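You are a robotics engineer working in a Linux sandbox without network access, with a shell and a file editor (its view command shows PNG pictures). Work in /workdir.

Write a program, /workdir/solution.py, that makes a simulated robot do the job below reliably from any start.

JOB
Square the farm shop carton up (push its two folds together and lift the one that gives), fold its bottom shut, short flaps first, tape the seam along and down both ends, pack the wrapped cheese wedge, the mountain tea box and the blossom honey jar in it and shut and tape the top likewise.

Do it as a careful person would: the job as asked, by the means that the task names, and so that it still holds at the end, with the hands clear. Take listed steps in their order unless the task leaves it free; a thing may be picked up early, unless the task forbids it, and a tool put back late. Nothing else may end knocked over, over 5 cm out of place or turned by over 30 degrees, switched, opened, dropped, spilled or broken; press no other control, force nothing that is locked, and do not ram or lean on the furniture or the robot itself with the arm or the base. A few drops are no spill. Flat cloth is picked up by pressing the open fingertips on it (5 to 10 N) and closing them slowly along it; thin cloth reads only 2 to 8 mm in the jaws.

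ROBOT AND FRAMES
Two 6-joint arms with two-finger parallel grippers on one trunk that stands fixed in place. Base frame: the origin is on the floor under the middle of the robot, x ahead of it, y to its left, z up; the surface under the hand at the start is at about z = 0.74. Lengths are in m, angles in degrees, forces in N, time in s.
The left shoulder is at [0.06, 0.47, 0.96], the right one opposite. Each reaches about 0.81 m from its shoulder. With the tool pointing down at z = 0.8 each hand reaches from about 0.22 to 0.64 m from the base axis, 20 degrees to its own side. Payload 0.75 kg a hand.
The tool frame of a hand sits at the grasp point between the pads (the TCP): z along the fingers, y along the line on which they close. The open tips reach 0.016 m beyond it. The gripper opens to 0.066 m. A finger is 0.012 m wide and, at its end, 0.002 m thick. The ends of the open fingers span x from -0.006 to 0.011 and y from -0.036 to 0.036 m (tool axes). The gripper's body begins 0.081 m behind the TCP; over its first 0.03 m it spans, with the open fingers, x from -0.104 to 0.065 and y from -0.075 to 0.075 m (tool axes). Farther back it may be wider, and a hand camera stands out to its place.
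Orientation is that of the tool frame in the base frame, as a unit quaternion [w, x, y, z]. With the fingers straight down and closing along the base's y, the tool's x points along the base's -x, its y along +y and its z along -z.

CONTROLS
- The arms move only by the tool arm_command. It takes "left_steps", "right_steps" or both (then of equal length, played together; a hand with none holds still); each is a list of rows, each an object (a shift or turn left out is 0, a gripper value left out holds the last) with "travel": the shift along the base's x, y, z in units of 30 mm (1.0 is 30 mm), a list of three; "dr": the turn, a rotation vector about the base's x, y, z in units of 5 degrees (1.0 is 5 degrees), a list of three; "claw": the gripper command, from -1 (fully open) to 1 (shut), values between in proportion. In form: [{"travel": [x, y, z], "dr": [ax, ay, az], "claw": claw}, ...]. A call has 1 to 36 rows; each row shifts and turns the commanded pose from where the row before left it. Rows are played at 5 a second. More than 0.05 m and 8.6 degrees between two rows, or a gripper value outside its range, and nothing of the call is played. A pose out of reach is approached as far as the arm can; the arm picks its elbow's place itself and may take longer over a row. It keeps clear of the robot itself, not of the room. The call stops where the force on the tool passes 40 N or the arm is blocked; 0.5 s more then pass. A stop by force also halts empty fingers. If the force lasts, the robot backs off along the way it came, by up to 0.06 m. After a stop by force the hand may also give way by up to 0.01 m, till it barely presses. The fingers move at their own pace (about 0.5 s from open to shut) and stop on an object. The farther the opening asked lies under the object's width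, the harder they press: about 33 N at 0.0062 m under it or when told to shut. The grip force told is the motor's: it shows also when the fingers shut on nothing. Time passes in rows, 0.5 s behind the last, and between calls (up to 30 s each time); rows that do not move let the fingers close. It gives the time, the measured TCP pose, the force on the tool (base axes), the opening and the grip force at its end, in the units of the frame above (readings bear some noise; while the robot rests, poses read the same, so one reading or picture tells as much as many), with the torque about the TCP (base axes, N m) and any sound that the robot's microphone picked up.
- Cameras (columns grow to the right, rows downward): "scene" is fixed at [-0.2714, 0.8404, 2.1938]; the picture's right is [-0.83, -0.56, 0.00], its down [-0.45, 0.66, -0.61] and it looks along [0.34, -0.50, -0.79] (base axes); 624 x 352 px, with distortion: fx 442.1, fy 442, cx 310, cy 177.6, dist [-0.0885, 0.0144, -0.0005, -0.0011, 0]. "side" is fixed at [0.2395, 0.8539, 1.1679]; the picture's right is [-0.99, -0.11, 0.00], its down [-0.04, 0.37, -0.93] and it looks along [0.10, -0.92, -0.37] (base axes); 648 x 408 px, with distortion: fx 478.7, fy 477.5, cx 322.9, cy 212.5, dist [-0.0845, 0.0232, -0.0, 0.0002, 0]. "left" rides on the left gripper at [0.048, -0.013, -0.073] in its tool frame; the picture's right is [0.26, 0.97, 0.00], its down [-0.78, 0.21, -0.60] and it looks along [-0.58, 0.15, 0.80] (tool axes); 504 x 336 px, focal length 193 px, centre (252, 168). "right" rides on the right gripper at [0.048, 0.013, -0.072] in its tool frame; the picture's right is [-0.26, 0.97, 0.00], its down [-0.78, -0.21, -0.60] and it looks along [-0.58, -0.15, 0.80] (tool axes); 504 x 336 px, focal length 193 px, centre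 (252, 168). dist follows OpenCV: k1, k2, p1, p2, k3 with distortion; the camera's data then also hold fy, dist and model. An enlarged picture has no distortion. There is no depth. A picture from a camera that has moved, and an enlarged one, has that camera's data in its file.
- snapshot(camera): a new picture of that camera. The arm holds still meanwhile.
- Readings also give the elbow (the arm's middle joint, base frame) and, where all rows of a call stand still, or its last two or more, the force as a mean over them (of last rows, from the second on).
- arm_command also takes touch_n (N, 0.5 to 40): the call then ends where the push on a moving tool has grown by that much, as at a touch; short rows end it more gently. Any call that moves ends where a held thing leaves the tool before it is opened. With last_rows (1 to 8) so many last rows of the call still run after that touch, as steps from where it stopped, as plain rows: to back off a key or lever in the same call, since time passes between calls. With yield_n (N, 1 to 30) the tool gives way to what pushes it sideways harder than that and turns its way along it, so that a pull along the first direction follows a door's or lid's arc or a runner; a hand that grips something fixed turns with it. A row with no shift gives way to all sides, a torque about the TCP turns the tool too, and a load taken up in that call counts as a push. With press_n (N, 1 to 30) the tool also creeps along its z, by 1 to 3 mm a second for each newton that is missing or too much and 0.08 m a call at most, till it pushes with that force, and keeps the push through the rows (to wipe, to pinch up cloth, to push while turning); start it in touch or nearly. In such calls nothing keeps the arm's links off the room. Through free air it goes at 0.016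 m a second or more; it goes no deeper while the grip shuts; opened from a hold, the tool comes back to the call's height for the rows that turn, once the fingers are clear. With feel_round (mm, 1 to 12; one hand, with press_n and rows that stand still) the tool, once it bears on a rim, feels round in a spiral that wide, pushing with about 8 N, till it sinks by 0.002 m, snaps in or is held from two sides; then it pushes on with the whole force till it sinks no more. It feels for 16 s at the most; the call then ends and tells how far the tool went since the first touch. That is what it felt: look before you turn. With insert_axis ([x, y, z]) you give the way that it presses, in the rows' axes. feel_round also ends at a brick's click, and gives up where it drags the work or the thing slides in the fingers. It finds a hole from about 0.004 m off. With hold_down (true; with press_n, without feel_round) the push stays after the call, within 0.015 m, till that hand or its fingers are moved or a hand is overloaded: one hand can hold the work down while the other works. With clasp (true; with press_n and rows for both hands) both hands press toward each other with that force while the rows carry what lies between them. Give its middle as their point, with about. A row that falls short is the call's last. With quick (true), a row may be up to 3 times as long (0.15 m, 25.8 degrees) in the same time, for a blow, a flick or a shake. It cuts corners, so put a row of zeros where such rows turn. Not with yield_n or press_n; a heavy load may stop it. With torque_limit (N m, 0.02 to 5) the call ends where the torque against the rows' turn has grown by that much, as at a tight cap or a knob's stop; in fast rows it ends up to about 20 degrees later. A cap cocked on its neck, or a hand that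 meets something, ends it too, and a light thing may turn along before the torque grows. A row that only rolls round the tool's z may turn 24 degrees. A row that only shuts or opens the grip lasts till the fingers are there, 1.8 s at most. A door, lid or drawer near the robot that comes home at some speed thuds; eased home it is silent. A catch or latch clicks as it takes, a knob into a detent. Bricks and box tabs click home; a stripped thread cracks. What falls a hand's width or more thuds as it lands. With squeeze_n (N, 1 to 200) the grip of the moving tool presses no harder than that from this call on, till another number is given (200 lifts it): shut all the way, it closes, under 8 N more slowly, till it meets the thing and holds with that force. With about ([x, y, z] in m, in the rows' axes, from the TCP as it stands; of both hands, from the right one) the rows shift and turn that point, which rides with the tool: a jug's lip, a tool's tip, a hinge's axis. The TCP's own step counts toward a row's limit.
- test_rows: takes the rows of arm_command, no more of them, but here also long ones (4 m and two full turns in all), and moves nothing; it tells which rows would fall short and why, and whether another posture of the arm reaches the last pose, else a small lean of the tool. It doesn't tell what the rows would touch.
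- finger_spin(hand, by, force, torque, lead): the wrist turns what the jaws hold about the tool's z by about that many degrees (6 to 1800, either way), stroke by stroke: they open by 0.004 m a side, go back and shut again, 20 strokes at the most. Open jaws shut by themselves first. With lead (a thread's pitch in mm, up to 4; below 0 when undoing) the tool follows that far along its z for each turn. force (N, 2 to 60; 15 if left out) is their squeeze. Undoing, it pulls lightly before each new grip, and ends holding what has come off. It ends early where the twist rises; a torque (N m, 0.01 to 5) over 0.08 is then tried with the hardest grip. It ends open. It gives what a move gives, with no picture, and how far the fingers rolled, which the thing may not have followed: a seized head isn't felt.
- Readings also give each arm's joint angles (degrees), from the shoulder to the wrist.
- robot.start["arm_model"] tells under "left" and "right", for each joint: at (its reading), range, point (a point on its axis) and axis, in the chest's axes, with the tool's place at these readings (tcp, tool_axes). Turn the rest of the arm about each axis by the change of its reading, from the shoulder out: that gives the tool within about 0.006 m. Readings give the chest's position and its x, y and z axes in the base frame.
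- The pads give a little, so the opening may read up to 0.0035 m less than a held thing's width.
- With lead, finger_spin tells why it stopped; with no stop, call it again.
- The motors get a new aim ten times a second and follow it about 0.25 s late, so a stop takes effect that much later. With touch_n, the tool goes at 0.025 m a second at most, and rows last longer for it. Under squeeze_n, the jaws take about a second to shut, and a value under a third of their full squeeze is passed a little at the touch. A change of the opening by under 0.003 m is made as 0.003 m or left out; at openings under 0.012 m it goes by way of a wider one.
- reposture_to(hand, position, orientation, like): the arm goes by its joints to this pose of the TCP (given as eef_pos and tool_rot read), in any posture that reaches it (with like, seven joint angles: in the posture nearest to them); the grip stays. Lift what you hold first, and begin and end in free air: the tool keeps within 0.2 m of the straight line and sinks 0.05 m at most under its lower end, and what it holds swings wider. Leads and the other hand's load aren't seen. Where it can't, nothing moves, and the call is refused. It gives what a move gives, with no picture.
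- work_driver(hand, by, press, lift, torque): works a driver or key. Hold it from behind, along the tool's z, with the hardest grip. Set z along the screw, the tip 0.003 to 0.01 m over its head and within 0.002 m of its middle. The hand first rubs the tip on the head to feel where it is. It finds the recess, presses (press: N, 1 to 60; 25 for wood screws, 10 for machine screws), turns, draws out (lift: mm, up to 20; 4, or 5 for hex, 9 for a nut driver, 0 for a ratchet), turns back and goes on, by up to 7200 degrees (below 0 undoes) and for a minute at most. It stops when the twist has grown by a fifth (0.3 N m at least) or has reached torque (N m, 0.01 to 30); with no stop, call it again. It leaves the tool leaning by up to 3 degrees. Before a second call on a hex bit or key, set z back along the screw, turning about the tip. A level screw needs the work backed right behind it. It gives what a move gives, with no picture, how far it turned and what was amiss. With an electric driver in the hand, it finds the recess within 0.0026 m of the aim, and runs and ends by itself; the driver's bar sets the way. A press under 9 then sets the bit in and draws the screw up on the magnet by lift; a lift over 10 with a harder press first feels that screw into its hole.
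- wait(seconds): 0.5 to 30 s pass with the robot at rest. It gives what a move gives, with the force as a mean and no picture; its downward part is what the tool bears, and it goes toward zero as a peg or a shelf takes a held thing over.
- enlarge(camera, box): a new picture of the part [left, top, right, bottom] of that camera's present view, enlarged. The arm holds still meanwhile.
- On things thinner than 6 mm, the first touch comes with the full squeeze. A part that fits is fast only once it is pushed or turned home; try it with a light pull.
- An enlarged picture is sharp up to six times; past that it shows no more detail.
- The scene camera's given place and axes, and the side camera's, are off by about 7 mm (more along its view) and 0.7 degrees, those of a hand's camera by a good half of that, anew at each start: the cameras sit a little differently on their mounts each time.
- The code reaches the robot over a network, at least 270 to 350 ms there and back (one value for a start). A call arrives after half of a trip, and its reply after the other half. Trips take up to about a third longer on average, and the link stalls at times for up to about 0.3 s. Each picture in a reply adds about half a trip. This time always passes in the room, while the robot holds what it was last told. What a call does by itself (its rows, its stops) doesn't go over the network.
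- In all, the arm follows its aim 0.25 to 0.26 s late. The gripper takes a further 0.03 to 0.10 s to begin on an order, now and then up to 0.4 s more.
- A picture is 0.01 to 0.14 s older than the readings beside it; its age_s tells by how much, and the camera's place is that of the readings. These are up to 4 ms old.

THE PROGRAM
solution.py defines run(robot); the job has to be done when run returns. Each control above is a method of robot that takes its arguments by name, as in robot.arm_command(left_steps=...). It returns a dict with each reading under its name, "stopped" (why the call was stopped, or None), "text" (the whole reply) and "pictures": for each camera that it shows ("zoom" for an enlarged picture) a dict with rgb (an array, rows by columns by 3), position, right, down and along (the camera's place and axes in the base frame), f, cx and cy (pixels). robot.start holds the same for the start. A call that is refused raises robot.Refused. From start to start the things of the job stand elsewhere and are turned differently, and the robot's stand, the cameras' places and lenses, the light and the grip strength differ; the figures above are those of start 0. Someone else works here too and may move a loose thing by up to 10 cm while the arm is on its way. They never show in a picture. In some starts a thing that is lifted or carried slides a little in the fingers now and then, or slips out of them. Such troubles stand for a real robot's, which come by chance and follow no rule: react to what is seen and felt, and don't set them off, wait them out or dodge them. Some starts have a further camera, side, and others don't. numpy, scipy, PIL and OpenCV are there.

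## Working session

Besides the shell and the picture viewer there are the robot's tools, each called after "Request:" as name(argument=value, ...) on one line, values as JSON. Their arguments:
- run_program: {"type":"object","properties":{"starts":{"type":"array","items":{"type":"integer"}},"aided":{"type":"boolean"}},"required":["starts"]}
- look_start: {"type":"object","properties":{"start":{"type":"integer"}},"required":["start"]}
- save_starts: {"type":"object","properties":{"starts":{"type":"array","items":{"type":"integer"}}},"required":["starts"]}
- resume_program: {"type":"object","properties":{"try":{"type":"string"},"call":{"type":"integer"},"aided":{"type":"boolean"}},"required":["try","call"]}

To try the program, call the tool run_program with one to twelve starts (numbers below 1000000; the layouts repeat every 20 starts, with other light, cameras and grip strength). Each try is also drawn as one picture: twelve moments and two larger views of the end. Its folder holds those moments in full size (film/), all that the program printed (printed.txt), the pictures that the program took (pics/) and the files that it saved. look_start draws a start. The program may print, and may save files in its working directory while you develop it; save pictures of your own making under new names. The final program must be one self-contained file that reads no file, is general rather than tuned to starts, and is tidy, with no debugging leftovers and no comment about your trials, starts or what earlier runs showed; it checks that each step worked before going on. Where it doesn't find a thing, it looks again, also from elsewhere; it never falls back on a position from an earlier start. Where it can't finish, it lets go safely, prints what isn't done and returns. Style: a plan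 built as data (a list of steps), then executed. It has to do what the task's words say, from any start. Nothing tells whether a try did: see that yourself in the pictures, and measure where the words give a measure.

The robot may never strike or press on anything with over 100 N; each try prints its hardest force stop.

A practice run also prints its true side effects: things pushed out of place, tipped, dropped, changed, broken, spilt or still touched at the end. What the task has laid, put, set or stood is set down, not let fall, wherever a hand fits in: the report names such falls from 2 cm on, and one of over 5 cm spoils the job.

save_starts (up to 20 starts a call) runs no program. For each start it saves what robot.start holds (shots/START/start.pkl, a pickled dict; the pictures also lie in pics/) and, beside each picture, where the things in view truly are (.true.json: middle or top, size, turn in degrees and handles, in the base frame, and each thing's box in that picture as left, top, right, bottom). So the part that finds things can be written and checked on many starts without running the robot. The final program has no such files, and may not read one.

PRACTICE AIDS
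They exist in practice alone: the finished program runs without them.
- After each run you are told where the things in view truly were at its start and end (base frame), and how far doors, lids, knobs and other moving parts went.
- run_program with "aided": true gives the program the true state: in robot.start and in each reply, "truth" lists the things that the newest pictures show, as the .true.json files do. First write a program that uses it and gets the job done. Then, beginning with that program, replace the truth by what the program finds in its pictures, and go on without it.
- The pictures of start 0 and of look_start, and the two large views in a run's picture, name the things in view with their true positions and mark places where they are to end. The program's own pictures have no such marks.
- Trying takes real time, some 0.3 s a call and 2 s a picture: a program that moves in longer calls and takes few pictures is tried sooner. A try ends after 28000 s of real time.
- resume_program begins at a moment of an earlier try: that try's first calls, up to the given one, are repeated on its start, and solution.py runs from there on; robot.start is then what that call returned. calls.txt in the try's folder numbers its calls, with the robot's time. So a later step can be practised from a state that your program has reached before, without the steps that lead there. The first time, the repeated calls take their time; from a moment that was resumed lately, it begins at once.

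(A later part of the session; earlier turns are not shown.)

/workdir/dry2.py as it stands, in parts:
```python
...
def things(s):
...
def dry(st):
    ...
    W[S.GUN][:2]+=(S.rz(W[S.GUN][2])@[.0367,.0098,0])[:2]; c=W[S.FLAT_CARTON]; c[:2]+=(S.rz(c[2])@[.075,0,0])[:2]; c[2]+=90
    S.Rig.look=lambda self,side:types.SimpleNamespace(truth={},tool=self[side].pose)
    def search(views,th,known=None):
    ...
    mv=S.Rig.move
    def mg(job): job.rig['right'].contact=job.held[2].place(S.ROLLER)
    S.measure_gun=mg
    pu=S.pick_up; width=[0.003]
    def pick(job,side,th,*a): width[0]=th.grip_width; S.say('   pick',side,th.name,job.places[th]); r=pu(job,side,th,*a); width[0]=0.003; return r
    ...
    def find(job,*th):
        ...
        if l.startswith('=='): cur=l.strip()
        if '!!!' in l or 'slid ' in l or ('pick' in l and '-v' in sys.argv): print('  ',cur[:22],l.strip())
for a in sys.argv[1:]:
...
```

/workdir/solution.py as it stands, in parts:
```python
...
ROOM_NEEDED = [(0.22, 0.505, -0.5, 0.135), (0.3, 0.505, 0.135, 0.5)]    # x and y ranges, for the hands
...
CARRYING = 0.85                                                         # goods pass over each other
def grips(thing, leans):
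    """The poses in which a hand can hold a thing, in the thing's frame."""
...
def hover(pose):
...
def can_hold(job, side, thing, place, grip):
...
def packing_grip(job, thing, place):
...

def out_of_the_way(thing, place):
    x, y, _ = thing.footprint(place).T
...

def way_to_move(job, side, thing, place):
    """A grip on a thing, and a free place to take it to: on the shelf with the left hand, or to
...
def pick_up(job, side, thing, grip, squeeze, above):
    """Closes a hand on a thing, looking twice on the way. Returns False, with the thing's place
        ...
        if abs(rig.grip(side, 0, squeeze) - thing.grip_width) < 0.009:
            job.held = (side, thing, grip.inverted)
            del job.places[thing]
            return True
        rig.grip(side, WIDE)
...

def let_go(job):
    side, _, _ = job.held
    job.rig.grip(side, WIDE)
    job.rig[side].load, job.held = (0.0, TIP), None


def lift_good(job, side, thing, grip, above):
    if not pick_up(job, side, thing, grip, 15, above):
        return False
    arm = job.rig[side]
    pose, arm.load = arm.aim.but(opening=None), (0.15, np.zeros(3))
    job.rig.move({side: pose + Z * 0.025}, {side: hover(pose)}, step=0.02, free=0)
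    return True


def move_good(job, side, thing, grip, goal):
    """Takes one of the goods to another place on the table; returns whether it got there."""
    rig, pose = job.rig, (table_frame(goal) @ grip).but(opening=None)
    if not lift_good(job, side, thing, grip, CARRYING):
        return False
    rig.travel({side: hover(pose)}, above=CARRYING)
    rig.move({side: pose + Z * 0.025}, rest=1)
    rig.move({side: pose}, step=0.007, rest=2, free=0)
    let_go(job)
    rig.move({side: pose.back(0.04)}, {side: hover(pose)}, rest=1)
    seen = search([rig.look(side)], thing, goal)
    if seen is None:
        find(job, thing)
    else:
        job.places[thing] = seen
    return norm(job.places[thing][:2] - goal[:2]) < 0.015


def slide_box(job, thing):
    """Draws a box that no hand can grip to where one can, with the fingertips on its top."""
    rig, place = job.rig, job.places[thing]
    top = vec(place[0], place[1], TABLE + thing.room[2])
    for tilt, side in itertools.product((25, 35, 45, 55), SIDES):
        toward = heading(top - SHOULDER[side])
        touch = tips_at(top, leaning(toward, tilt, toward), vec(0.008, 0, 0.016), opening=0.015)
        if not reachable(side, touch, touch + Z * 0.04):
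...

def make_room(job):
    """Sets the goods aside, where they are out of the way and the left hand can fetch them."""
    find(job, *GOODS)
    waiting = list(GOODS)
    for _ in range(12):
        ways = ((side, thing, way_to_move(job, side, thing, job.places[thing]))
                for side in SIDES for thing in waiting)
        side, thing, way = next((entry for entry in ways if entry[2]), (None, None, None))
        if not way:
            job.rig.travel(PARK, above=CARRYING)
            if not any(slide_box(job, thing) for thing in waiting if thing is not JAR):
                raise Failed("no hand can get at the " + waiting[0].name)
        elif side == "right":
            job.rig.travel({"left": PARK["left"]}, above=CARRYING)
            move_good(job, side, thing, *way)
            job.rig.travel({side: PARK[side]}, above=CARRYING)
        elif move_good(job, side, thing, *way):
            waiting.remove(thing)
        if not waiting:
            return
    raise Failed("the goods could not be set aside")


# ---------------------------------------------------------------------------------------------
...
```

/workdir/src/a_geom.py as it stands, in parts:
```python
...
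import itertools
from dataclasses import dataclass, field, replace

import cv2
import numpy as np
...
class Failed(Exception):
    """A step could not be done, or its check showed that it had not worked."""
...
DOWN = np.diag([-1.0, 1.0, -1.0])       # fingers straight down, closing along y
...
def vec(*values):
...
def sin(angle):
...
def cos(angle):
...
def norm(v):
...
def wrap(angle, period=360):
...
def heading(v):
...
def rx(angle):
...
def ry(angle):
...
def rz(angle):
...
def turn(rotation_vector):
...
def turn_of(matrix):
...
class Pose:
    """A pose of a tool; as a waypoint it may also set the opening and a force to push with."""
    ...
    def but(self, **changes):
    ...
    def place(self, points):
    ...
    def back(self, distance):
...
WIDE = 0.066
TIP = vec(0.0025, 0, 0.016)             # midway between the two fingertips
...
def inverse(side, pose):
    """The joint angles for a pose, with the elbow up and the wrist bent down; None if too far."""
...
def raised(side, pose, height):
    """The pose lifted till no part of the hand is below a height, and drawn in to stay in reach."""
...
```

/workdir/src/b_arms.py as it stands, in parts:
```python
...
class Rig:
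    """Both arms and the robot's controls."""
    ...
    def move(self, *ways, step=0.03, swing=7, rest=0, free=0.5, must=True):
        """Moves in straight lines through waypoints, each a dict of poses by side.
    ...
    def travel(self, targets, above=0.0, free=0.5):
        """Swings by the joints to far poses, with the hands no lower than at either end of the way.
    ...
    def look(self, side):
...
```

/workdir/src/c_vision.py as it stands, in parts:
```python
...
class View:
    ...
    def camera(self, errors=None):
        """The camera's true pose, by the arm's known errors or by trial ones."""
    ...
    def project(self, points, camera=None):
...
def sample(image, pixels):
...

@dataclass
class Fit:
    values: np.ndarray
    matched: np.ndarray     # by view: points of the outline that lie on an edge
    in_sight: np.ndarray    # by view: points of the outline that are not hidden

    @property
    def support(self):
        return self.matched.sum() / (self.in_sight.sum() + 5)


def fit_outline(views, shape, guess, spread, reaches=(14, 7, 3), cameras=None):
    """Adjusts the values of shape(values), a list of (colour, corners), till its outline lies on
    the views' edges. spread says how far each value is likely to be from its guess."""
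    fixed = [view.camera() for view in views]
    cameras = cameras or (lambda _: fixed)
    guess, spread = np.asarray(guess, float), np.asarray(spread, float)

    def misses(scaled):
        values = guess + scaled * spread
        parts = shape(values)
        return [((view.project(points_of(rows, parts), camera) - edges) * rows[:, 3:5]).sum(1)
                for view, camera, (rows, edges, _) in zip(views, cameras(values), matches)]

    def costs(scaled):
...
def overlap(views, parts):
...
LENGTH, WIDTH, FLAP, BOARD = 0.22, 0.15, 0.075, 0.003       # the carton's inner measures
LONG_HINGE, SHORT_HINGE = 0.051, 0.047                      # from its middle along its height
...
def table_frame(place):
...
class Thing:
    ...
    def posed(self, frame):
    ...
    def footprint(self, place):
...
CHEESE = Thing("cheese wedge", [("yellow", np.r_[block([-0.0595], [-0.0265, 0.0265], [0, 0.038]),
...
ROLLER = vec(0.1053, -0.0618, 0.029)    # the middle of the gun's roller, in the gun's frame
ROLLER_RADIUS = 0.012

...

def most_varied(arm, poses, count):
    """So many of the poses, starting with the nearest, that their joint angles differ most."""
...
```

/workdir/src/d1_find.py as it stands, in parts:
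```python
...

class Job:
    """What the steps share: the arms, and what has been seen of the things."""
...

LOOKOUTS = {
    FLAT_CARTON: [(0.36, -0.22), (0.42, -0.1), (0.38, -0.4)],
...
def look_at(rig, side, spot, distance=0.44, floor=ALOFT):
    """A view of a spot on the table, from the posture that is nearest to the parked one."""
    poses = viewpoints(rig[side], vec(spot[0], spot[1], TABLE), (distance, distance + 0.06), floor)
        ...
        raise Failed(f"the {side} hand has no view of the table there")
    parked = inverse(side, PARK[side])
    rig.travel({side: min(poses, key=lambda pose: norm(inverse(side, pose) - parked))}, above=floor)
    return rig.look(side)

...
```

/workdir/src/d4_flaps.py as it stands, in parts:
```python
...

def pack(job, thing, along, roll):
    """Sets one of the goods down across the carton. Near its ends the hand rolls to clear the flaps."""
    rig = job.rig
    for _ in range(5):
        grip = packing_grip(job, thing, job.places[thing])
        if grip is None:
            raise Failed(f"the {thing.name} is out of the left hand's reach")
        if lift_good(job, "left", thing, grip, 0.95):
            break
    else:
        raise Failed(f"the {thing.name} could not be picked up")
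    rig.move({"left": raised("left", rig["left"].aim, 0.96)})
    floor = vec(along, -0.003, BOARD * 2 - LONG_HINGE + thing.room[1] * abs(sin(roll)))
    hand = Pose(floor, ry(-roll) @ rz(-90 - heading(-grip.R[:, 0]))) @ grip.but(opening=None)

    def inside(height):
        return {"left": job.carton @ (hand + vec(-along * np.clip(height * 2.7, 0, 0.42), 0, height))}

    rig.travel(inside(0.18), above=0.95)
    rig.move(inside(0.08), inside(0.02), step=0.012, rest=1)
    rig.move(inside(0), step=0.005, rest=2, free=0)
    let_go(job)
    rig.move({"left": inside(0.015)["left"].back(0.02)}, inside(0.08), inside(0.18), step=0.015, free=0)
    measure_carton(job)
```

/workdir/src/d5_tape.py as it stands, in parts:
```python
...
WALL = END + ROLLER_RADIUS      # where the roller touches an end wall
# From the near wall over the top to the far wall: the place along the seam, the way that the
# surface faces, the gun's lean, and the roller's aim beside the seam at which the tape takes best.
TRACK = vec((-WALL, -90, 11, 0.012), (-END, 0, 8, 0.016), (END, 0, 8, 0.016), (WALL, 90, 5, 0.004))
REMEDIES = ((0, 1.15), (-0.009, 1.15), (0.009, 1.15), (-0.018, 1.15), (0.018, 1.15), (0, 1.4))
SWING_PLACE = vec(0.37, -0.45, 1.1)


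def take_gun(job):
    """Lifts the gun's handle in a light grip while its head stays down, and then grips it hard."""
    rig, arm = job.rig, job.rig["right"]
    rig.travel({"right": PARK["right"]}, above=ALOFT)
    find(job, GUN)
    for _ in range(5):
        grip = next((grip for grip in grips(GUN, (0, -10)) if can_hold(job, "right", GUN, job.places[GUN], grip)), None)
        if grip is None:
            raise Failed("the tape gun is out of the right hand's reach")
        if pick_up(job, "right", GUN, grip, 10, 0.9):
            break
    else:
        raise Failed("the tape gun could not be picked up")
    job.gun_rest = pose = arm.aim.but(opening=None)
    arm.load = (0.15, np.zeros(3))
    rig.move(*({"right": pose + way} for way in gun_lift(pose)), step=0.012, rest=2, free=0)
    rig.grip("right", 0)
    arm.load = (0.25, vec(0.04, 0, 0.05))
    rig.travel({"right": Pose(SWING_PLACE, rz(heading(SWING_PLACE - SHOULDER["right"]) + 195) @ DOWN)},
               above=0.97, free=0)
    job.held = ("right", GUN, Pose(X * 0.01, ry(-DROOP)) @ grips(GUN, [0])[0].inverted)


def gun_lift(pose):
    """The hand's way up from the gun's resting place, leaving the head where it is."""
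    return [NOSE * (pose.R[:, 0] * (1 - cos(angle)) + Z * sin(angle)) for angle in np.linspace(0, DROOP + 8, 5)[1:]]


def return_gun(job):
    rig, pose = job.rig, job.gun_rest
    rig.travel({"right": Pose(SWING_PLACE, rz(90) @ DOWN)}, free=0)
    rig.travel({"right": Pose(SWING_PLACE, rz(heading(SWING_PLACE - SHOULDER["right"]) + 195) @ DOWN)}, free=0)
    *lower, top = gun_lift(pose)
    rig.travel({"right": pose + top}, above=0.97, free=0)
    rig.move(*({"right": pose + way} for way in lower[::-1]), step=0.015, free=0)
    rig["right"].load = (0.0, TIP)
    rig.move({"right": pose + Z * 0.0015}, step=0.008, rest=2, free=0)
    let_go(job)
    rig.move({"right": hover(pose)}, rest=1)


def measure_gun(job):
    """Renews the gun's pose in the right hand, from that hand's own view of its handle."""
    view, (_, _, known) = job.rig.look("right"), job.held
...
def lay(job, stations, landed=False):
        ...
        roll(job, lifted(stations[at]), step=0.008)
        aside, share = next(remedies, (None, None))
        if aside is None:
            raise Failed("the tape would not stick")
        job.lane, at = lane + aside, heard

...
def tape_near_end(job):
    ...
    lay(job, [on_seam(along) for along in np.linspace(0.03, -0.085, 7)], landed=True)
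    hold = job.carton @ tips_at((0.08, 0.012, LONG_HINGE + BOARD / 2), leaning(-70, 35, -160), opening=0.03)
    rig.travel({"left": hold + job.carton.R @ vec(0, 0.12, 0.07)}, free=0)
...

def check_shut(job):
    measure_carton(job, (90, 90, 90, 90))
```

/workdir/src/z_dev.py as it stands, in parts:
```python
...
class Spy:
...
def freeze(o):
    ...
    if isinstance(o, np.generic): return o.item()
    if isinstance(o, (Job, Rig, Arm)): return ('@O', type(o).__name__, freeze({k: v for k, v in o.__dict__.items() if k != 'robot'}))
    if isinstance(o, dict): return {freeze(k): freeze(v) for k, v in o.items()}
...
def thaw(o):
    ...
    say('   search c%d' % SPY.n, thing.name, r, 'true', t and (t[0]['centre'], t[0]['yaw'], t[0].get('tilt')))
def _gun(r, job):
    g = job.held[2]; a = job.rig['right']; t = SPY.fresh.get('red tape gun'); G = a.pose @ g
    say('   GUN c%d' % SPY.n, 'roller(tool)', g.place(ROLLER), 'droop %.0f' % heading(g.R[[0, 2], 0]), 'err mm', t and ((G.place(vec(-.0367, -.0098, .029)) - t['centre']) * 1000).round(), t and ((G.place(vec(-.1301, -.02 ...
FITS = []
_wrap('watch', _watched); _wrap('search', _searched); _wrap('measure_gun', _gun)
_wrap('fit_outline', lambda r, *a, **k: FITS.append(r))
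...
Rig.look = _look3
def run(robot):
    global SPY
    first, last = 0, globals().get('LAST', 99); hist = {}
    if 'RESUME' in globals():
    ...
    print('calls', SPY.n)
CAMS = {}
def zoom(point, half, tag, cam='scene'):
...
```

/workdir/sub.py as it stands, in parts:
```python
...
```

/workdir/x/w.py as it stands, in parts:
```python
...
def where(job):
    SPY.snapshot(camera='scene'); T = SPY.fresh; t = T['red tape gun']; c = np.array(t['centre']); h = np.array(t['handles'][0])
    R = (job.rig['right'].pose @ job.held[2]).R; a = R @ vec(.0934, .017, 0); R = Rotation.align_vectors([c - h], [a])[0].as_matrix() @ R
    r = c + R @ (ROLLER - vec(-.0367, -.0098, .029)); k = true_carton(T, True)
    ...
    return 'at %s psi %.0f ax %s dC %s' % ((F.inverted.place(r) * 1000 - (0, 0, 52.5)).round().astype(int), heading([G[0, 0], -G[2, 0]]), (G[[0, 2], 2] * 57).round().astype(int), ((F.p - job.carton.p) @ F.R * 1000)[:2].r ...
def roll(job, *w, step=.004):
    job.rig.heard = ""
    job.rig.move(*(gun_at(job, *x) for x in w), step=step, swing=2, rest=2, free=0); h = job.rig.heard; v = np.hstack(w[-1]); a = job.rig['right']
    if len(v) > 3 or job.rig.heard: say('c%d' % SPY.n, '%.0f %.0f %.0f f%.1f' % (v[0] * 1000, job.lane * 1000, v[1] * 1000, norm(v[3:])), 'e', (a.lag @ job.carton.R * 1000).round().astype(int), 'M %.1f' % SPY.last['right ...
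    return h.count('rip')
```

```bash
cd /workdir; cat > /tmp/ed.py <<'EOF'
from sub import *
# ---- job state
sub('a_','from dataclasses import dataclass, field, replace\n','from dataclasses import dataclass, field, replace\nfrom functools import partial\n')
block('d1','class Job:','LOOKOUTS','''@dataclass
class Held:
    """A thing in a hand."""
    side: str
    thing: Thing
    pose: Pose                  # in the tool frame
    taken_from: np.ndarray      # its place on the table


class Job:
    """What the steps share: the arms, and what has been seen of the things."""

    def __init__(self, robot):
        self.rig = Rig(robot)
        self.places = {}        # of the things that lie on the table
        self.held = None
        self.carton = None      # the squared carton's middle, with x along its seam and z up
        self.flaps = None       # the angles of its upper flaps
        self.gun_home = None    # the place where the tape gun is to be put back
        self.gun_grip = None    # the grip in which it was taken
        self.aside = 0.0        # how far the roller's aim has been shifted across the seam


''')
sub('d2','job.held = (side, thing, grip.inverted)\n            del job.places[thing]\n','job.held = Held(side, thing, grip.inverted, job.places.pop(thing))\n')
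block('d2','def let_go','def slide_box','''def let_go(job):
    job.rig.grip(job.held.side, WIDE)
    job.rig[job.held.side].load, job.held = (0.0, TIP), None


def measure_held(job):
    """Renews a held thing's pose in the hand from that hand's own view, as it may have slid."""
    held = job.held
    view, parts = job.rig.look(held.side), held.thing.parts
    if held.thing is GUN:
        view.known[:], parts = True, [("red", HANDLE)]      # its handle lies in front of the fingers

    def pose(droop, x, y, z):
        return Pose(vec(x, y, z), ry(-droop)) @ held.pose

    def shape(values):
        return [(colour, (view.tool @ pose(*values)).place(corners)) for colour, corners in parts]

    fit = max((fit_outline([view], shape, (droop, 0, 0, 0), (5, 0.01, 0.0015, 0.005), (30, 15, 7, 3))
               for droop in (0, -8, 8)), key=lambda fit: fit.matched.sum())
    if fit.support < 0.3:
        raise Failed(f"the {held.thing.name} is not in the hand as it should be")
    held.pose = pose(*fit.values * (1, 1, 0, 1))


def lift_good(job, side, thing, grip, above):
    if not pick_up(job, side, thing, grip, 15, above):
        return False
    arm = job.rig[side]
    pose, arm.load = arm.aim.but(opening=None), (0.15, np.zeros(3))
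    job.rig.move({side: pose + Z * 0.025}, {side: hover(pose)}, step=0.02, free=0)
    return True


def set_down(job, goal, above):
    """Sets the held one of the goods on the table, and looks where it has come to stand."""
    rig, held = job.rig, job.held
    side, thing = held.side, held.thing
    rig.travel({side: hover(table_frame(goal) @ held.pose.inverted)}, above=above)
    measure_held(job)
    pose = table_frame(goal) @ held.pose.inverted
    rig.move({side: pose + Z * 0.025}, rest=1)
    rig.move({side: pose}, step=0.007, rest=2, free=0)
    let_go(job)
    rig.move({side: pose.back(0.04)}, {side: hover(pose)}, rest=1)
    seen = search([rig.look(side)], thing, goal)
    if seen is None:
        find(job, thing)
    else:
        job.places[thing] = seen


def move_good(job, side, thing, grip, goal):
    if lift_good(job, side, thing, grip, CARRYING):
        set_down(job, goal, CARRYING)


''')
block('d2','def make_room',None,'''def make_room(job):
    """Sets the goods aside, where they are out of the way and the left hand can fetch them."""
    find(job, *GOODS)
    for _ in range(12):
        waiting = [thing for thing in GOODS if not (out_of_the_way(thing, job.places[thing], 0.012)
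                                                    and packing_grip(job, thing, job.places[thing]))]
        if not waiting:
            return
        ways = ((side, thing, way_to_move(job, side, thing, job.places[thing]))
                for side in SIDES for thing in waiting)
        side, thing, way = next((entry for entry in ways if entry[2]), (None, None, None))
        if not way:
            job.rig.travel(PARK, above=CARRYING)
            if not any(slide_box(job, thing) for thing in waiting if thing is not JAR):
                raise Failed("no hand can get at the " + waiting[0].name)
        elif side == "right":
            job.rig.travel({"left": PARK["left"]}, above=CARRYING)
            move_good(job, side, thing, *way)
            job.rig.travel({side: PARK[side]}, above=CARRYING)
        else:
            move_good(job, side, thing, *way)
    raise Failed("the goods could not be set aside")
''')
block('d2','def out_of_the_way','def way_to_move','''def out_of_the_way(thing, place, slack=0.0):
    x, y, _ = thing.footprint(place).T
    return not any(((x0 + slack < x) & (x < x1 - slack) & (y0 < y) & (y < y1 - slack)).any()
                   for x0, x1, y0, y1 in ROOM_NEEDED)


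''')
# ---- packing
block('d4','def pack(',None,'''def pack(job, thing, along, roll):
    """Sets one of the goods down across the carton. Near its ends the hand rolls to clear the flaps."""
    rig = job.rig
    if thing not in job.places:
        find(job, thing)
    for _ in range(5):
        grip = packing_grip(job, thing, job.places[thing])
        if grip is None:
            raise Failed(f"the {thing.name} is out of the left hand's reach")
        if lift_good(job, "left", thing, grip, 0.95):
            break
    else:
        raise Failed(f"the {thing.name} could not be picked up")
    rig.move({"left": raised("left", rig["left"].aim, 0.96)})
    floor = vec(along, -0.003, BOARD * 2 - LONG_HINGE)
    across = rz(-90 - heading(-grip.R[:, 0]))
    lowered = Pose(floor + Z * thing.room[1] * abs(sin(roll)), ry(-roll) @ across)

    def hand(height):
        way = vec(-along * np.clip(height * 2.7, 0, 0.42), 0, height)
        return job.carton @ (lowered + way) @ in_hand.inverted

    in_hand = job.held.pose
    rig.travel({"left": hand(0.18)}, above=0.95)
    measure_held(job)
    in_hand = job.held.pose
    if norm(turn_of(in_hand.R @ grip.R)) > 15:
        raise Failed(f"the {thing.name} has turned in the fingers")
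    rig.move({"left": hand(0.08)}, {"left": hand(0.02)}, step=0.012, rest=1)
    rig.move({"left": hand(0)}, step=0.005, rest=2, free=0)
    let_go(job)
    rig.move({"left": hand(0.015).back(0.02)}, {"left": hand(0.08)}, {"left": hand(0.18)}, step=0.015, free=0)
    view = rig.look("left")
    measure_carton(job)
    if overlap([view], thing.posed(job.carton @ Pose(floor, across))) < 0.1:
        raise Failed(f"the {thing.name} is not in the carton")
''')
# ---- gun
block('d5','def take_gun','def roll(','''def take_gun(job):
    """Lifts the gun's handle in a light grip while its head stays down, and then grips it hard."""
    rig, arm = job.rig, job.rig["right"]
    rig.travel({"right": PARK["right"]}, above=ALOFT)
    find(job, GUN)
    for _ in range(5):
        fitting = (grip for grip in grips(GUN, (0, -10)) if can_hold(job, "right", GUN, job.places[GUN], grip))
        job.gun_grip = next(fitting, None)
        if job.gun_grip is None:
            raise Failed("the tape gun is out of the right hand's reach")
        if pick_up(job, "right", GUN, job.gun_grip, 10, 0.9):
            break
    else:
        raise Failed("the tape gun could not be picked up")
    if job.gun_home is None:
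        job.gun_home = job.held.taken_from
    arm.load = (0.15, np.zeros(3))
    rig.move(*({"right": pose} for pose in gun_lift(job, job.held.taken_from)[1:]), step=0.012, rest=2, free=0)
    rig.grip("right", 0)
    arm.load = (0.25, vec(0.04, 0, 0.05))
    rig.travel({"right": SWUNG_OUT}, above=0.97, free=0)
    job.held.pose = Pose(X * 0.01, ry(-DROOP)) @ grips(GUN, [0])[0].inverted


def gun_lift(job, place):
    """The hand's way up from the gun lying at a place, leaving the gun's head where it is."""
    pose = table_frame(place) @ job.gun_grip.but(opening=None)
    return [pose + NOSE * (pose.R[:, 0] * (1 - cos(angle)) + Z * sin(angle)) for angle in np.linspace(0, DROOP + 8, 5)]


def return_gun(job):
    rig = job.rig
    rest, *lower, top = gun_lift(job, job.gun_home)
    for pose in (SWUNG_IN, SWUNG_OUT)[norm(turn_of(rig["right"].aim.R @ rest.R.T)) < 60:]:
        rig.travel({"right": pose}, free=0)
    rig.travel({"right": top}, above=0.97, free=0)
    rig.move(*({"right": pose} for pose in lower[::-1]), step=0.015, free=0)
    rig["right"].load, rig["right"].contact = (0.0, TIP), TIP
    rig.move({"right": rest + Z * 0.0015}, step=0.008, rest=2, free=0)
    let_go(job)
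    rig.move({"right": hover(rest)}, rest=1)


def check_gun(job):
    """Looks whether the gun lies where it was, and sets it right if it does not."""
    for _ in range(3):
        find(job, GUN)
        off = job.places[GUN] - job.gun_home
        if norm(off[:2]) < 0.03 and abs(wrap(off[2])) < 15:
            job.gun_home = None
            return
        take_gun(job)
        return_gun(job)
    raise Failed("the tape gun is not back in its place")


def gun_at(job, along, height, pitch, force=(0, 0, 0)):
    """The right hand's waypoint for the roller's middle at a place along the seam and a height over
    the flaps, the handle raised by pitch and the roller pressing with a force. The gun leans on the
    roller's right end, so that the load keeps its tail against the hand."""
    facing = np.sign(along) * np.interp(height, (0, ROLLER_RADIUS), (90, 0))
    lean, lane = (np.interp(facing, TRACK[:, 0], column) for column in TRACK.T[1:])
    ahead, _, normal = ry(facing).T
    middle = vec(along, lane + job.aside, FLAP_TOP + height) + normal * ROLLER_HALF * sin(lean)
    roller = job.carton @ Pose(middle, turn(lean * ahead) @ ry(pitch) @ rx(90))
    hand, push = roller @ (job.held.pose.inverted + -ROLLER), job.carton.R @ force
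    flex = turn(FLEX * np.cross(roller.p - hand.p, push + Z * HEAD_WEIGHT))
    return {"right": Pose(hand.p, flex @ hand.R, push=push)}


''')
block('d5','# From the near wall over','REMEDIES','''FLAP_TOP = LONG_HINGE + BOARD / 2
# For the near wall, the top and the far wall: the way that the surface faces, the gun's lean, and
# the roller's aim beside the seam at which the tape takes best.
TRACK = vec((-90, 11, 0.012), (0, 8, 0.016), (90, 5, 0.004))
# Where the tape does not take: a shift across the seam, and a factor for the force.
''')
sub('d5','SWING_PLACE = vec(0.37, -0.45, 1.1)\n','''SWUNG_OUT = Pose(vec(0.37, -0.45, 1.1), rz(199) @ DOWN)     # between these the gun is swung round
SWUNG_IN = Pose(SWUNG_OUT.p, rz(90) @ DOWN)
''')
sub('c_','ROLLER_RADIUS = 0.012','ROLLER_RADIUS, ROLLER_HALF = 0.012, 0.025')
sub('d5','job.lane','job.aside',0)
sub('d5','remedies, lane, share = iter(REMEDIES), job.aside, 1','remedies, aside, share = iter(REMEDIES), job.aside, 1')
sub('d5','''        aside, share = next(remedies, (None, None))
        if aside is None:''','''        shift, share = next(remedies, (None, None))
        if shift is None:''')
sub('d5','lane + aside, heard','aside + shift, heard')
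sub('d5','rig.travel({"right": Pose(SWING_PLACE, rz(90) @ DOWN)}, free=0)\n    rig.travel(gun_at','rig.travel({"right": SWUNG_IN}, free=0)\n    rig.travel(gun_at')
sub('d5','    measure_gun(job)\n','    measure_held(job)\n    rig["right"].contact = job.held.pose.place(ROLLER)\n')
sub('d5','(0.08, 0.012, LONG_HINGE + BOARD / 2)','(0.08, 0.012, FLAP_TOP)')
block('d5','def check_shut',None,'''def bare_spots(job, side, spots, normal):
    """How many of some spots on a face of the carton have no tape on them. The tape's colour is
    deeper than that of the card on either side."""
    rig, middle = job.rig, job.carton.place(spots.mean(0))
    clear = job.carton.p[2] + FLAP_TOP + 0.04

    def slant(pose):
        sight = pose.place(rig[side].camera.p) - middle
        return min(sight @ job.carton.R @ normal / norm(sight), 0.7)

    poses = viewpoints(rig[side], middle, (0.22, 0.27, 0.33), clear)
    best = max(map(slant, poses), default=0)
    if best < 0.25:
        raise Failed("the tape cannot be seen")
    rig.travel({side: nearest(side, [pose for pose in poses if slant(pose) > best - 0.05])}, above=clear)
    view = rig.look(side)
    left, seam, right = (sample(view.saturation, view.project(job.carton.place(spots + Y * aside)))
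                         for aside in (0.045, 0, -0.045))
    rig.travel({side: PARK[side]}, above=clear)
    return int((seam < np.minimum(left, right) + 0.12).sum())


def check_tape(job):
    measure_carton(job, (90, 90, 90, 90))
    job.rig.travel(PARK, above=ALOFT)
    down = FLAP_TOP - vec(0.012, 0.027, 0.042)
    faces = [("seam", "left", block(np.linspace(-0.1, 0.1, 12), [0], [FLAP_TOP]), Z),
             ("near end", "left", block([-END], [0], down), -X),
             ("far end", "right", block([END], [0], down), X)]
    for name, side, spots, normal in faces:
        if bare_spots(job, side, spots, normal):
            raise Failed(f"the tape has a gap at the {name}")
''')
sub('d1','''    parked = inverse(side, PARK[side])
    rig.travel({side: min(poses, key=lambda pose: norm(inverse(side, pose) - parked))}, above=floor)
''','''    rig.travel({side: nearest(side, poses)}, above=floor)
''')
sub('c_','def most_varied','''def nearest(side, poses):
    """The pose whose posture is nearest to the parked one."""
    parked = inverse(side, PARK[side])
    return min(poses, key=lambda pose: norm(inverse(side, pose) - parked))


def most_varied''')
sub('d1','"""A view of a spot on the table, from the posture that is nearest to the parked one."""','"""A hand\'s view of a spot on the table."""')
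EOF
python3 /tmp/ed.py
cat > src/e_plan.py <<'EOF'


# ---------------------------------------------------------------------------------------------
# The plan
# ---------------------------------------------------------------------------------------------

@dataclass
class Step:
    name: str
    action: callable
    back: int = 0               # after a failure, the work is taken up so many steps earlier


def shutting(end, fold_long_flaps):
    return [Step(f"fold the {end}'s long flaps", fold_long_flaps),
            Step("take the tape gun", take_gun, back=1),
            Step(f"tape the {end}'s far end", tape_far_end, back=2),
            Step(f"tape the {end}'s seam and near end", tape_near_end, back=3),
            Step("put the tape gun back", return_gun, back=-1),
            Step("check the tape gun's place", check_gun),
            Step(f"check the {end}'s tape", check_tape, back=6)]


PLAN = [
    Step("find the flat carton and calibrate the arms", calibrate_arms),
    Step("set the goods aside", make_room),
    Step("slide the flat carton between the arms", centre_carton),
    Step("square the carton up", square_carton),
    Step("stand it bottom up", stand_bottom_up),
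    Step("fold the bottom's short flaps", fold_bottom_short_flaps),
    Step("turn the seam toward the robot", turn_to_work_place),
    *shutting("bottom", fold_bottom_long_flaps),
    Step("turn the carton upright", turn_upright),
    Step("spread the top's long flaps", spread_long_flaps),
    Step("pack the cheese wedge", partial(pack, thing=CHEESE, along=0.062, roll=20)),
    Step("pack the tea box", partial(pack, thing=TEA, along=-0.062, roll=-20)),
    Step("pack the honey jar", partial(pack, thing=JAR, along=0, roll=0)),
    Step("fold the top's short flaps", fold_top_short_flaps),
    *shutting("top", fold_top_long_flaps)]
TRIES = 3                       # of any one step


def make_safe(job):
    """Lifts the hands clear, and puts back what one of them still holds."""
    rig, held = job.rig, job.held
    if held and rig[held.side].opening < held.thing.grip_width / 2:
        let_go(job)
    rig.move({side: raised(side, arm.aim.but(opening=None, push=np.zeros(3)) + Z * 0.1, 0.95)
              for side, arm in rig.arms.items()}, step=0.012, free=0)
    if job.held:
        rig.travel({side: PARK[side] for side in SIDES if side != held.side}, above=ALOFT)
        if held.thing is GUN:
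            return_gun(job)
        else:
            set_down(job, held.taken_from, 0.95)
    rig.travel(PARK, above=ALOFT)


def run(robot):
    job, number, failures = Job(robot), 0, [0] * len(PLAN)
    while number < len(PLAN):
        step = PLAN[number]
        try:
            step.action(job)
            number += 1
            continue
        except Failed as failure:
            print(f"Could not {step.name}: {failure}.")
        failures[number] += 1
        for _ in range(TRIES):
            try:
                make_safe(job)
                break
            except Failed as failure:
                print(f"Could not clear the hands: {failure}.")
        if job.held or failures[number] == TRIES:
            print("Not done: " + "; ".join(step.name for step in PLAN[number:]) + ".")
            return
        number -= step.back
    print("The carton is packed and taped.")
EOF
cat > /tmp/ed.py <<'EOF'
from sub import *
sub('z_dev','(Job, Rig, Arm)','(Job, Rig, Arm, Held)')
block('z_dev','def _gun(','FITS = []','''def _held(r, job):
    h = job.held; g = h.pose; a = job.rig[h.side]; fit = max(FITS[-3:], key=lambda f: f.matched.sum()); t = [v for k, v in SPY.fresh.items() if k.endswith(h.thing.name)]; G = a.pose @ g
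    mid = vec(-.0367, -.0098, .029) if h.thing is GUN else Z * h.thing.room[2] / 2
    say('   HELD c%d' % SPY.n, h.thing.name, (fit.values * (1, 1000, 1000, 1000)).round(), 'sup %.2f' % fit.support, 'err mm', t and ((G.place(mid) - t[0]['centre']) * 1000).round())
''')
sub('z_dev',"_wrap('measure_gun', _gun)","_wrap('measure_held', _held)\n_wrap('overlap', lambda r, *a: say('   overlap %.2f' % r) if __import__('sys')._getframe(2).f_code.co_name == 'pack' else 0)\n_wrap('bare_spots', lambda r, job, side, spots, n: say('   bare', n, r))")
block('z_dev','def run(robot):','CAMS = {}','''class Stop(BaseException): pass
_run = run; _Job = Job; _print = print
def run(robot):
    global SPY, Job
    first, last = 0, globals().get('LAST', 99); hist = {}
    if 'RESUME' in globals():
        first, n, state = RESUME; SPY = Spy(robot, n); job = thaw(state); job.rig.robot = SPY
    else: SPY = Spy(robot, 0); job = Job(SPY)
    skip = [first]
    def logged(k, step, action):
        def f(job):
            if k < skip[0]: return
            skip[0] = 0
            if k not in hist: hist[k] = (SPY.n, freeze(job)); pickle.dump(hist, open('state.pkl', 'wb'))
            if k > last: raise Stop
            say('== %d %s (call %d)' % (k, step.name, SPY.n)); TAG[0] = k
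            try: action(job)
            except Failed as e:
                say('   FAILED c%d' % SPY.n, e, [f.name + ':%d' % f.lineno for f in traceback.extract_tb(e.__traceback__)][1:4])
                if globals().get('HALT'): raise Stop
                raise
        return f
    for k, step in enumerate(PLAN): step.action = logged(k, step, step.action)
    try:
        _run.__globals__['Job'] = type('Job', (), {'__new__': lambda c, r: job}) if 0 else _Job
        _Job.__init__ = lambda self, r: self.__dict__.update(job.__dict__)
        _run(SPY)
    except Stop: pass
    except Exception as e: say(traceback.format_exc()); print('CRASH', repr(e))
    print('calls', SPY.n)
''')
sub('z_dev',"        _run.__globals__['Job'] = type('Job', (), {'__new__': lambda c, r: job}) if 0 else _Job\n","")
sub('z_dev',"    global SPY, Job\n","    global SPY\n")
s=open('x/w.py').read().replace('job.held[2]','job.held.pose').replace('job.lane','job.aside'); open('x/w.py','w').write(s)
s=open('dry2.py').read()
s=s.replace("    def mg(job): job.rig['right'].contact=job.held[2].place(S.ROLLER)\n    S.measure_gun=mg\n","    S.measure_held=lambda job:None; S.overlap=lambda *a:1; S.sample=lambda im,p:np.full(len(p),next(cnt)%3==1,float); cnt=__import__('itertools').count()\n    def near(job): S.roll(job,S.on_seam(-.125,9))\n    S.feel_for_near_edge=near\n")
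s=s.replace("types.SimpleNamespace(truth={},tool=self[side].pose)","types.SimpleNamespace(truth={},tool=self[side].pose,saturation=0,project=lambda p:p)")
s=s.replace("if '!!!' in l or","if '!!!' in l or 'FAILED' in l or 'Error' in l or")
open('dry2.py','w').write(s)
EOF
python3 /tmp/ed.py; python3 build.py; python3 dry2.py 10 3 2>&1 | tail -20
```

```text
The carton is packed and taped.
calls 314
10 cpu 6 clock 1184
   == 5 fold the bottom's !!! c89 ['gap 0.027']
The carton is packed and taped.
calls 333
3 cpu 6 clock 1282
   == 1 set the goods asi slid tea box left 35 [-0.069 -0.04   0.   ]
   == 5 fold the bottom's !!! c108 ['gap 0.027']
```

```bash
cd /workdir; python3 build.py x/w.py HALT=1
```

```text
(no output)
```

Request:
run_program(starts=[3,8], aided=true)

```text
start 3: the program ran to its end; ended at 808 s after 321 calls; force stops 0; side effects: parcel back bottom is still touched; parcel gun is still touched; picture: runs/068_start3/film.png
truly, at the start (base frame, m): wrapped cheese wedge middle [0.381, 0.008, 0.76], turned -59.0 degrees; farm shop carton inside top [0.343, -0.194, 0.818], turned -103.0 degrees; mountain tea box middle [0.609, 0.056, 0.76], turned 54.0 degrees; blossom honey jar middle [0.504, 0.011, 0.771], turned -97.0 degrees; farm shop carton left wall middle [0.395, -0.17, 0.748], turned to 2.0 degrees (shut 90.0, open 0.0); farm shop carton left bottom flap middle [0.312, -0.151, 0.748], turned to 0.0 degrees (shut 90.0, open 0.0); farm shop carton front bottom flap middle [0.3, -0.184, 0.742], turned to 0.0 degrees (shut 90.0, open 0.0); farm shop carton back wall middle [0.353, -0.35, 0.751], turned to 178.0 degrees (shut 90.0, open 0.0); farm shop carton back bottom flap middle [0.266, -0.33, 0.751],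 turned to 0.0 degrees (shut 90.0, open 0.0); farm shop carton left top flap middle [0.477, -0.189, 0.748], turned to 0.0 degrees (shut 90.0, open 0.0); farm shop carton front top flap middle [0.473, -0.224, 0.742], turned to 0.0 degrees (shut 90.0, open 0.0); farm shop carton right wall middle [0.345, -0.385, 0.744], turned to 2.0 degrees (shut 90.0, open 0.0); farm shop carton back top flap middle [0.439, -0.37, 0.751], turned to 0.0 degrees (shut 90.0, open 0.0); farm shop carton right bottom flap middle [0.262, -0.365, 0.744], turned to -0.0 degrees (shut 90.0, open 0.0); farm shop carton right top flap middle [0.428, -0.404, 0.744], turned to -0.0 degrees (shut 90.0, open 0.0); leaflet middle [0.691, -0.281, 0.873], turned -90.0 degrees
truly, at the end (base frame, m): farm shop carton middle [0.332, -0.097, 0.866], turned -15.0 degrees; wrapped cheese wedge middle [0.578, 0.253, 0.76], turned 0.0 degrees; farm shop carton inside top [0.351, -0.023, 0.911], turned -15.0 degrees; mountain tea box middle [0.579, 0.156, 0.76], turned 0.0 degrees; blossom honey jar middle [0.262, 0.2, 0.771], turned -66.0 degrees; farm shop carton right bottom flap middle [0.419, -0.043, 0.912], turned to 91.7 degrees (shut 90.0, open 0.0); farm shop carton back bottom flap middle [0.356, 0.016, 0.917], turned to 90.5 degrees (shut 90.0, open 0.0); farm shop carton right wall middle [0.457, -0.051, 0.866], turned to 92.1 degrees (shut 90.0, open 0.0); red tape gun middle [0.215, 0.034, 1.018], turned -29.0 degrees; farm shop carton front bottom flap middle [0.341, -0.061, 0.917], turned to 90.2 degrees (shut 90.0, open 0.0); farm shop carton back wall middle [0.366, 0.052, 0.866], turned to 87.9 degrees (shut 90.0, open 0.0); farm shop carton left bottom flap middle [0.278, -0.002, 0.91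], turned to 95.2 degrees (shut 90.0, open 0.0); farm shop carton right top flap middle [0.457, -0.051, 0.781], turned to -0.0 degrees (shut 90.0, open 0.0); farm shop carton back top flap middle [0.366, 0.054, 0.778], turned to -1.9 degrees (shut 90.0, open 0.0); farm shop carton left wall middle [0.24, 0.006, 0.866], turned to 92.1 degrees (shut 90.0, open 0.0); farm shop carton front top flap middle [0.332, -0.096, 0.778], turned to 2.9 degrees (shut 90.0, open 0.0)
truly, parts that move: farm shop carton left wall turns from 90 (shut) to 0 (open) degrees: 2 at the start, 2 to 135 on the way, 92.1 at the end; farm shop carton left bottom flap turns from 90 (shut) to 0 (open) degrees: 0 at the start, 0 to 156.5 on the way, 95.2 at the end; farm shop carton front bottom flap turns from 90 (shut) to 0 (open) degrees: 0 at the start, -1.4 to 90.4 on the way, 90.2 at the end; farm shop carton back wall turns from 90 (shut) to 0 (open) degrees: 178 at the start, 45 to 178 on the way, 87.9 at the end; farm shop carton back bottom flap turns from 90 (shut) to 0 (open) degrees: 0 at the start, 0 to 90.5 on the way, 90.5 at the end; farm shop carton left top flap turns from 90 (shut) to 0 (open) degrees: 0 at the start, 0 to 0 on the way, 0 at the end; farm shop carton front top flap turns from 90 (shut) to 0 (open) degrees: 0 at the start, 0 to 4.7 on the way, 2.9 at the end; farm shop carton right wall turns from 90 (shut) to 0 (open) degrees: 2 at the start, 2 to 135 on the way, 92.1 at the end
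calls 321

start 8: the program ran to its end; ended at 681 s after 259 calls; force stops 0; side effects: parcel back bottom is still touched; parcel gun is still touched; picture: runs/068_start8/film.png
truly, at the start (base frame, m): farm shop carton middle [0.356, -0.258, 0.742], turned -128.0 degrees; wrapped cheese wedge middle [0.397, 0.005, 0.76], turned 82.0 degrees; farm shop carton inside top [0.321, -0.231, 0.818], turned -128.0 degrees; mountain tea box middle [0.523, 0.071, 0.76], turned -74.0 degrees; blossom honey jar middle [0.296, -0.066, 0.771], turned 18.0 degrees; farm shop carton back wall middle [0.264, -0.376, 0.751], turned to 178.0 degrees (shut 90.0, open 0.0); farm shop carton back top flap middle [0.334, -0.431, 0.751], turned to 0.0 degrees (shut 90.0, open 0.0); farm shop carton back bottom flap middle [0.194, -0.322, 0.751], turned to 0.0 degrees (shut 90.0, open 0.0); farm shop carton left bottom flap middle [0.311, -0.178, 0.748], turned to 0.0 degrees (shut 90.0, open 0.0); farm shop carton left wall middle [0.378, -0.23, 0.748], turned to 2.0 degrees (shut 90.0, open 0.0); farm shop carton front top flap middle [0.426, -0.313, 0.742], turned to 0.0 degrees (shut 90.0, open 0.0); farm shop carton front bottom flap middle [0.286, -0.203, 0.742], turned to 0.0 degrees (shut 90.0, open 0.0); farm shop carton left top flap middle [0.445, -0.282, 0.748], turned to 0.0 degrees (shut 90.0, open 0.0); leaflet middle [0.647, -0.309, 0.873], turned -101.0 degrees
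truly, at the end (base frame, m): farm shop carton middle [0.321, -0.097, 0.866], turned -19.0 degrees; wrapped cheese wedge middle [0.569, 0.254, 0.76], turned 59.0 degrees; farm shop carton inside top [0.346, -0.025, 0.911], turned -19.0 degrees; mountain tea box middle [0.25, 0.208, 0.76], turned 91.0 degrees; blossom honey jar middle [0.566, 0.089, 0.771], turned -52.0 degrees; farm shop carton right bottom flap middle [0.412, -0.05, 0.912], turned to 91.4 degrees (shut 90.0, open 0.0); farm shop carton back bottom flap middle [0.353, 0.014, 0.917], turned to 90.5 degrees (shut 90.0, open 0.0); red tape gun middle [0.115, 0.047, 1.039], turned -20.0 degrees; farm shop carton front bottom flap middle [0.333, -0.061, 0.917], turned to 90.3 degrees (shut 90.0, open 0.0); farm shop carton back wall middle [0.366, 0.05, 0.866], turned to 87.7 degrees (shut 90.0, open 0.0); farm shop carton left bottom flap middle [0.274, 0.002, 0.91], turned to 95.4 degrees (shut 90.0, open 0.0); farm shop carton right top flap middle [0.449, -0.061, 0.781], turned to 0.0 degrees (shut 90.0, open 0.0); farm shop carton back top flap middle [0.367, 0.052, 0.778], turned to -3.7 degrees (shut 90.0, open 0.0); farm shop carton left wall middle [0.238, 0.013, 0.866], turned to 92.3 degrees (shut 90.0, open 0.0); farm shop carton front top flap middle [0.322, -0.094, 0.778], turned to 5.1 degrees (shut 90.0, open 0.0); farm shop carton left top flap middle [0.238, 0.013, 0.781], turned to -0.0 degrees (shut 90.0, open 0.0)
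truly, parts that move: farm shop carton back wall turns from 90 (shut) to 0 (open) degrees: 178 at the start, 45 to 178 on the way, 87.7 at the end; farm shop carton back top flap turns from 90 (shut) to 0 (open) degrees: 0 at the start, -3.7 to 1 on the way, -3.7 at the end; farm shop carton back bottom flap turns from 90 (shut) to 0 (open) degrees: 0 at the start, 0 to 90.5 on the way, 90.5 at the end; farm shop carton left bottom flap turns from 90 (shut) to 0 (open) degrees: 0 at the start, 0 to 156.9 on the way, 95.4 at the end; farm shop carton left wall turns from 90 (shut) to 0 (open) degrees: 2 at the start, 2 to 135 on the way, 92.3 at the end; farm shop carton front top flap turns from 90 (shut) to 0 (open) degrees: 0 at the start, 0 to 5.1 on the way, 5.1 at the end; farm shop carton front bottom flap turns from 90 (shut) to 0 (open) degrees: 0 at the start, -1.7 to 90.4 on the way, 90.3 at the end; farm shop carton left top flap turns from 90 (shut) to 0 (open) degrees: 0 at the start, 0 to 0 on the way, -0 at the end
calls 259
```

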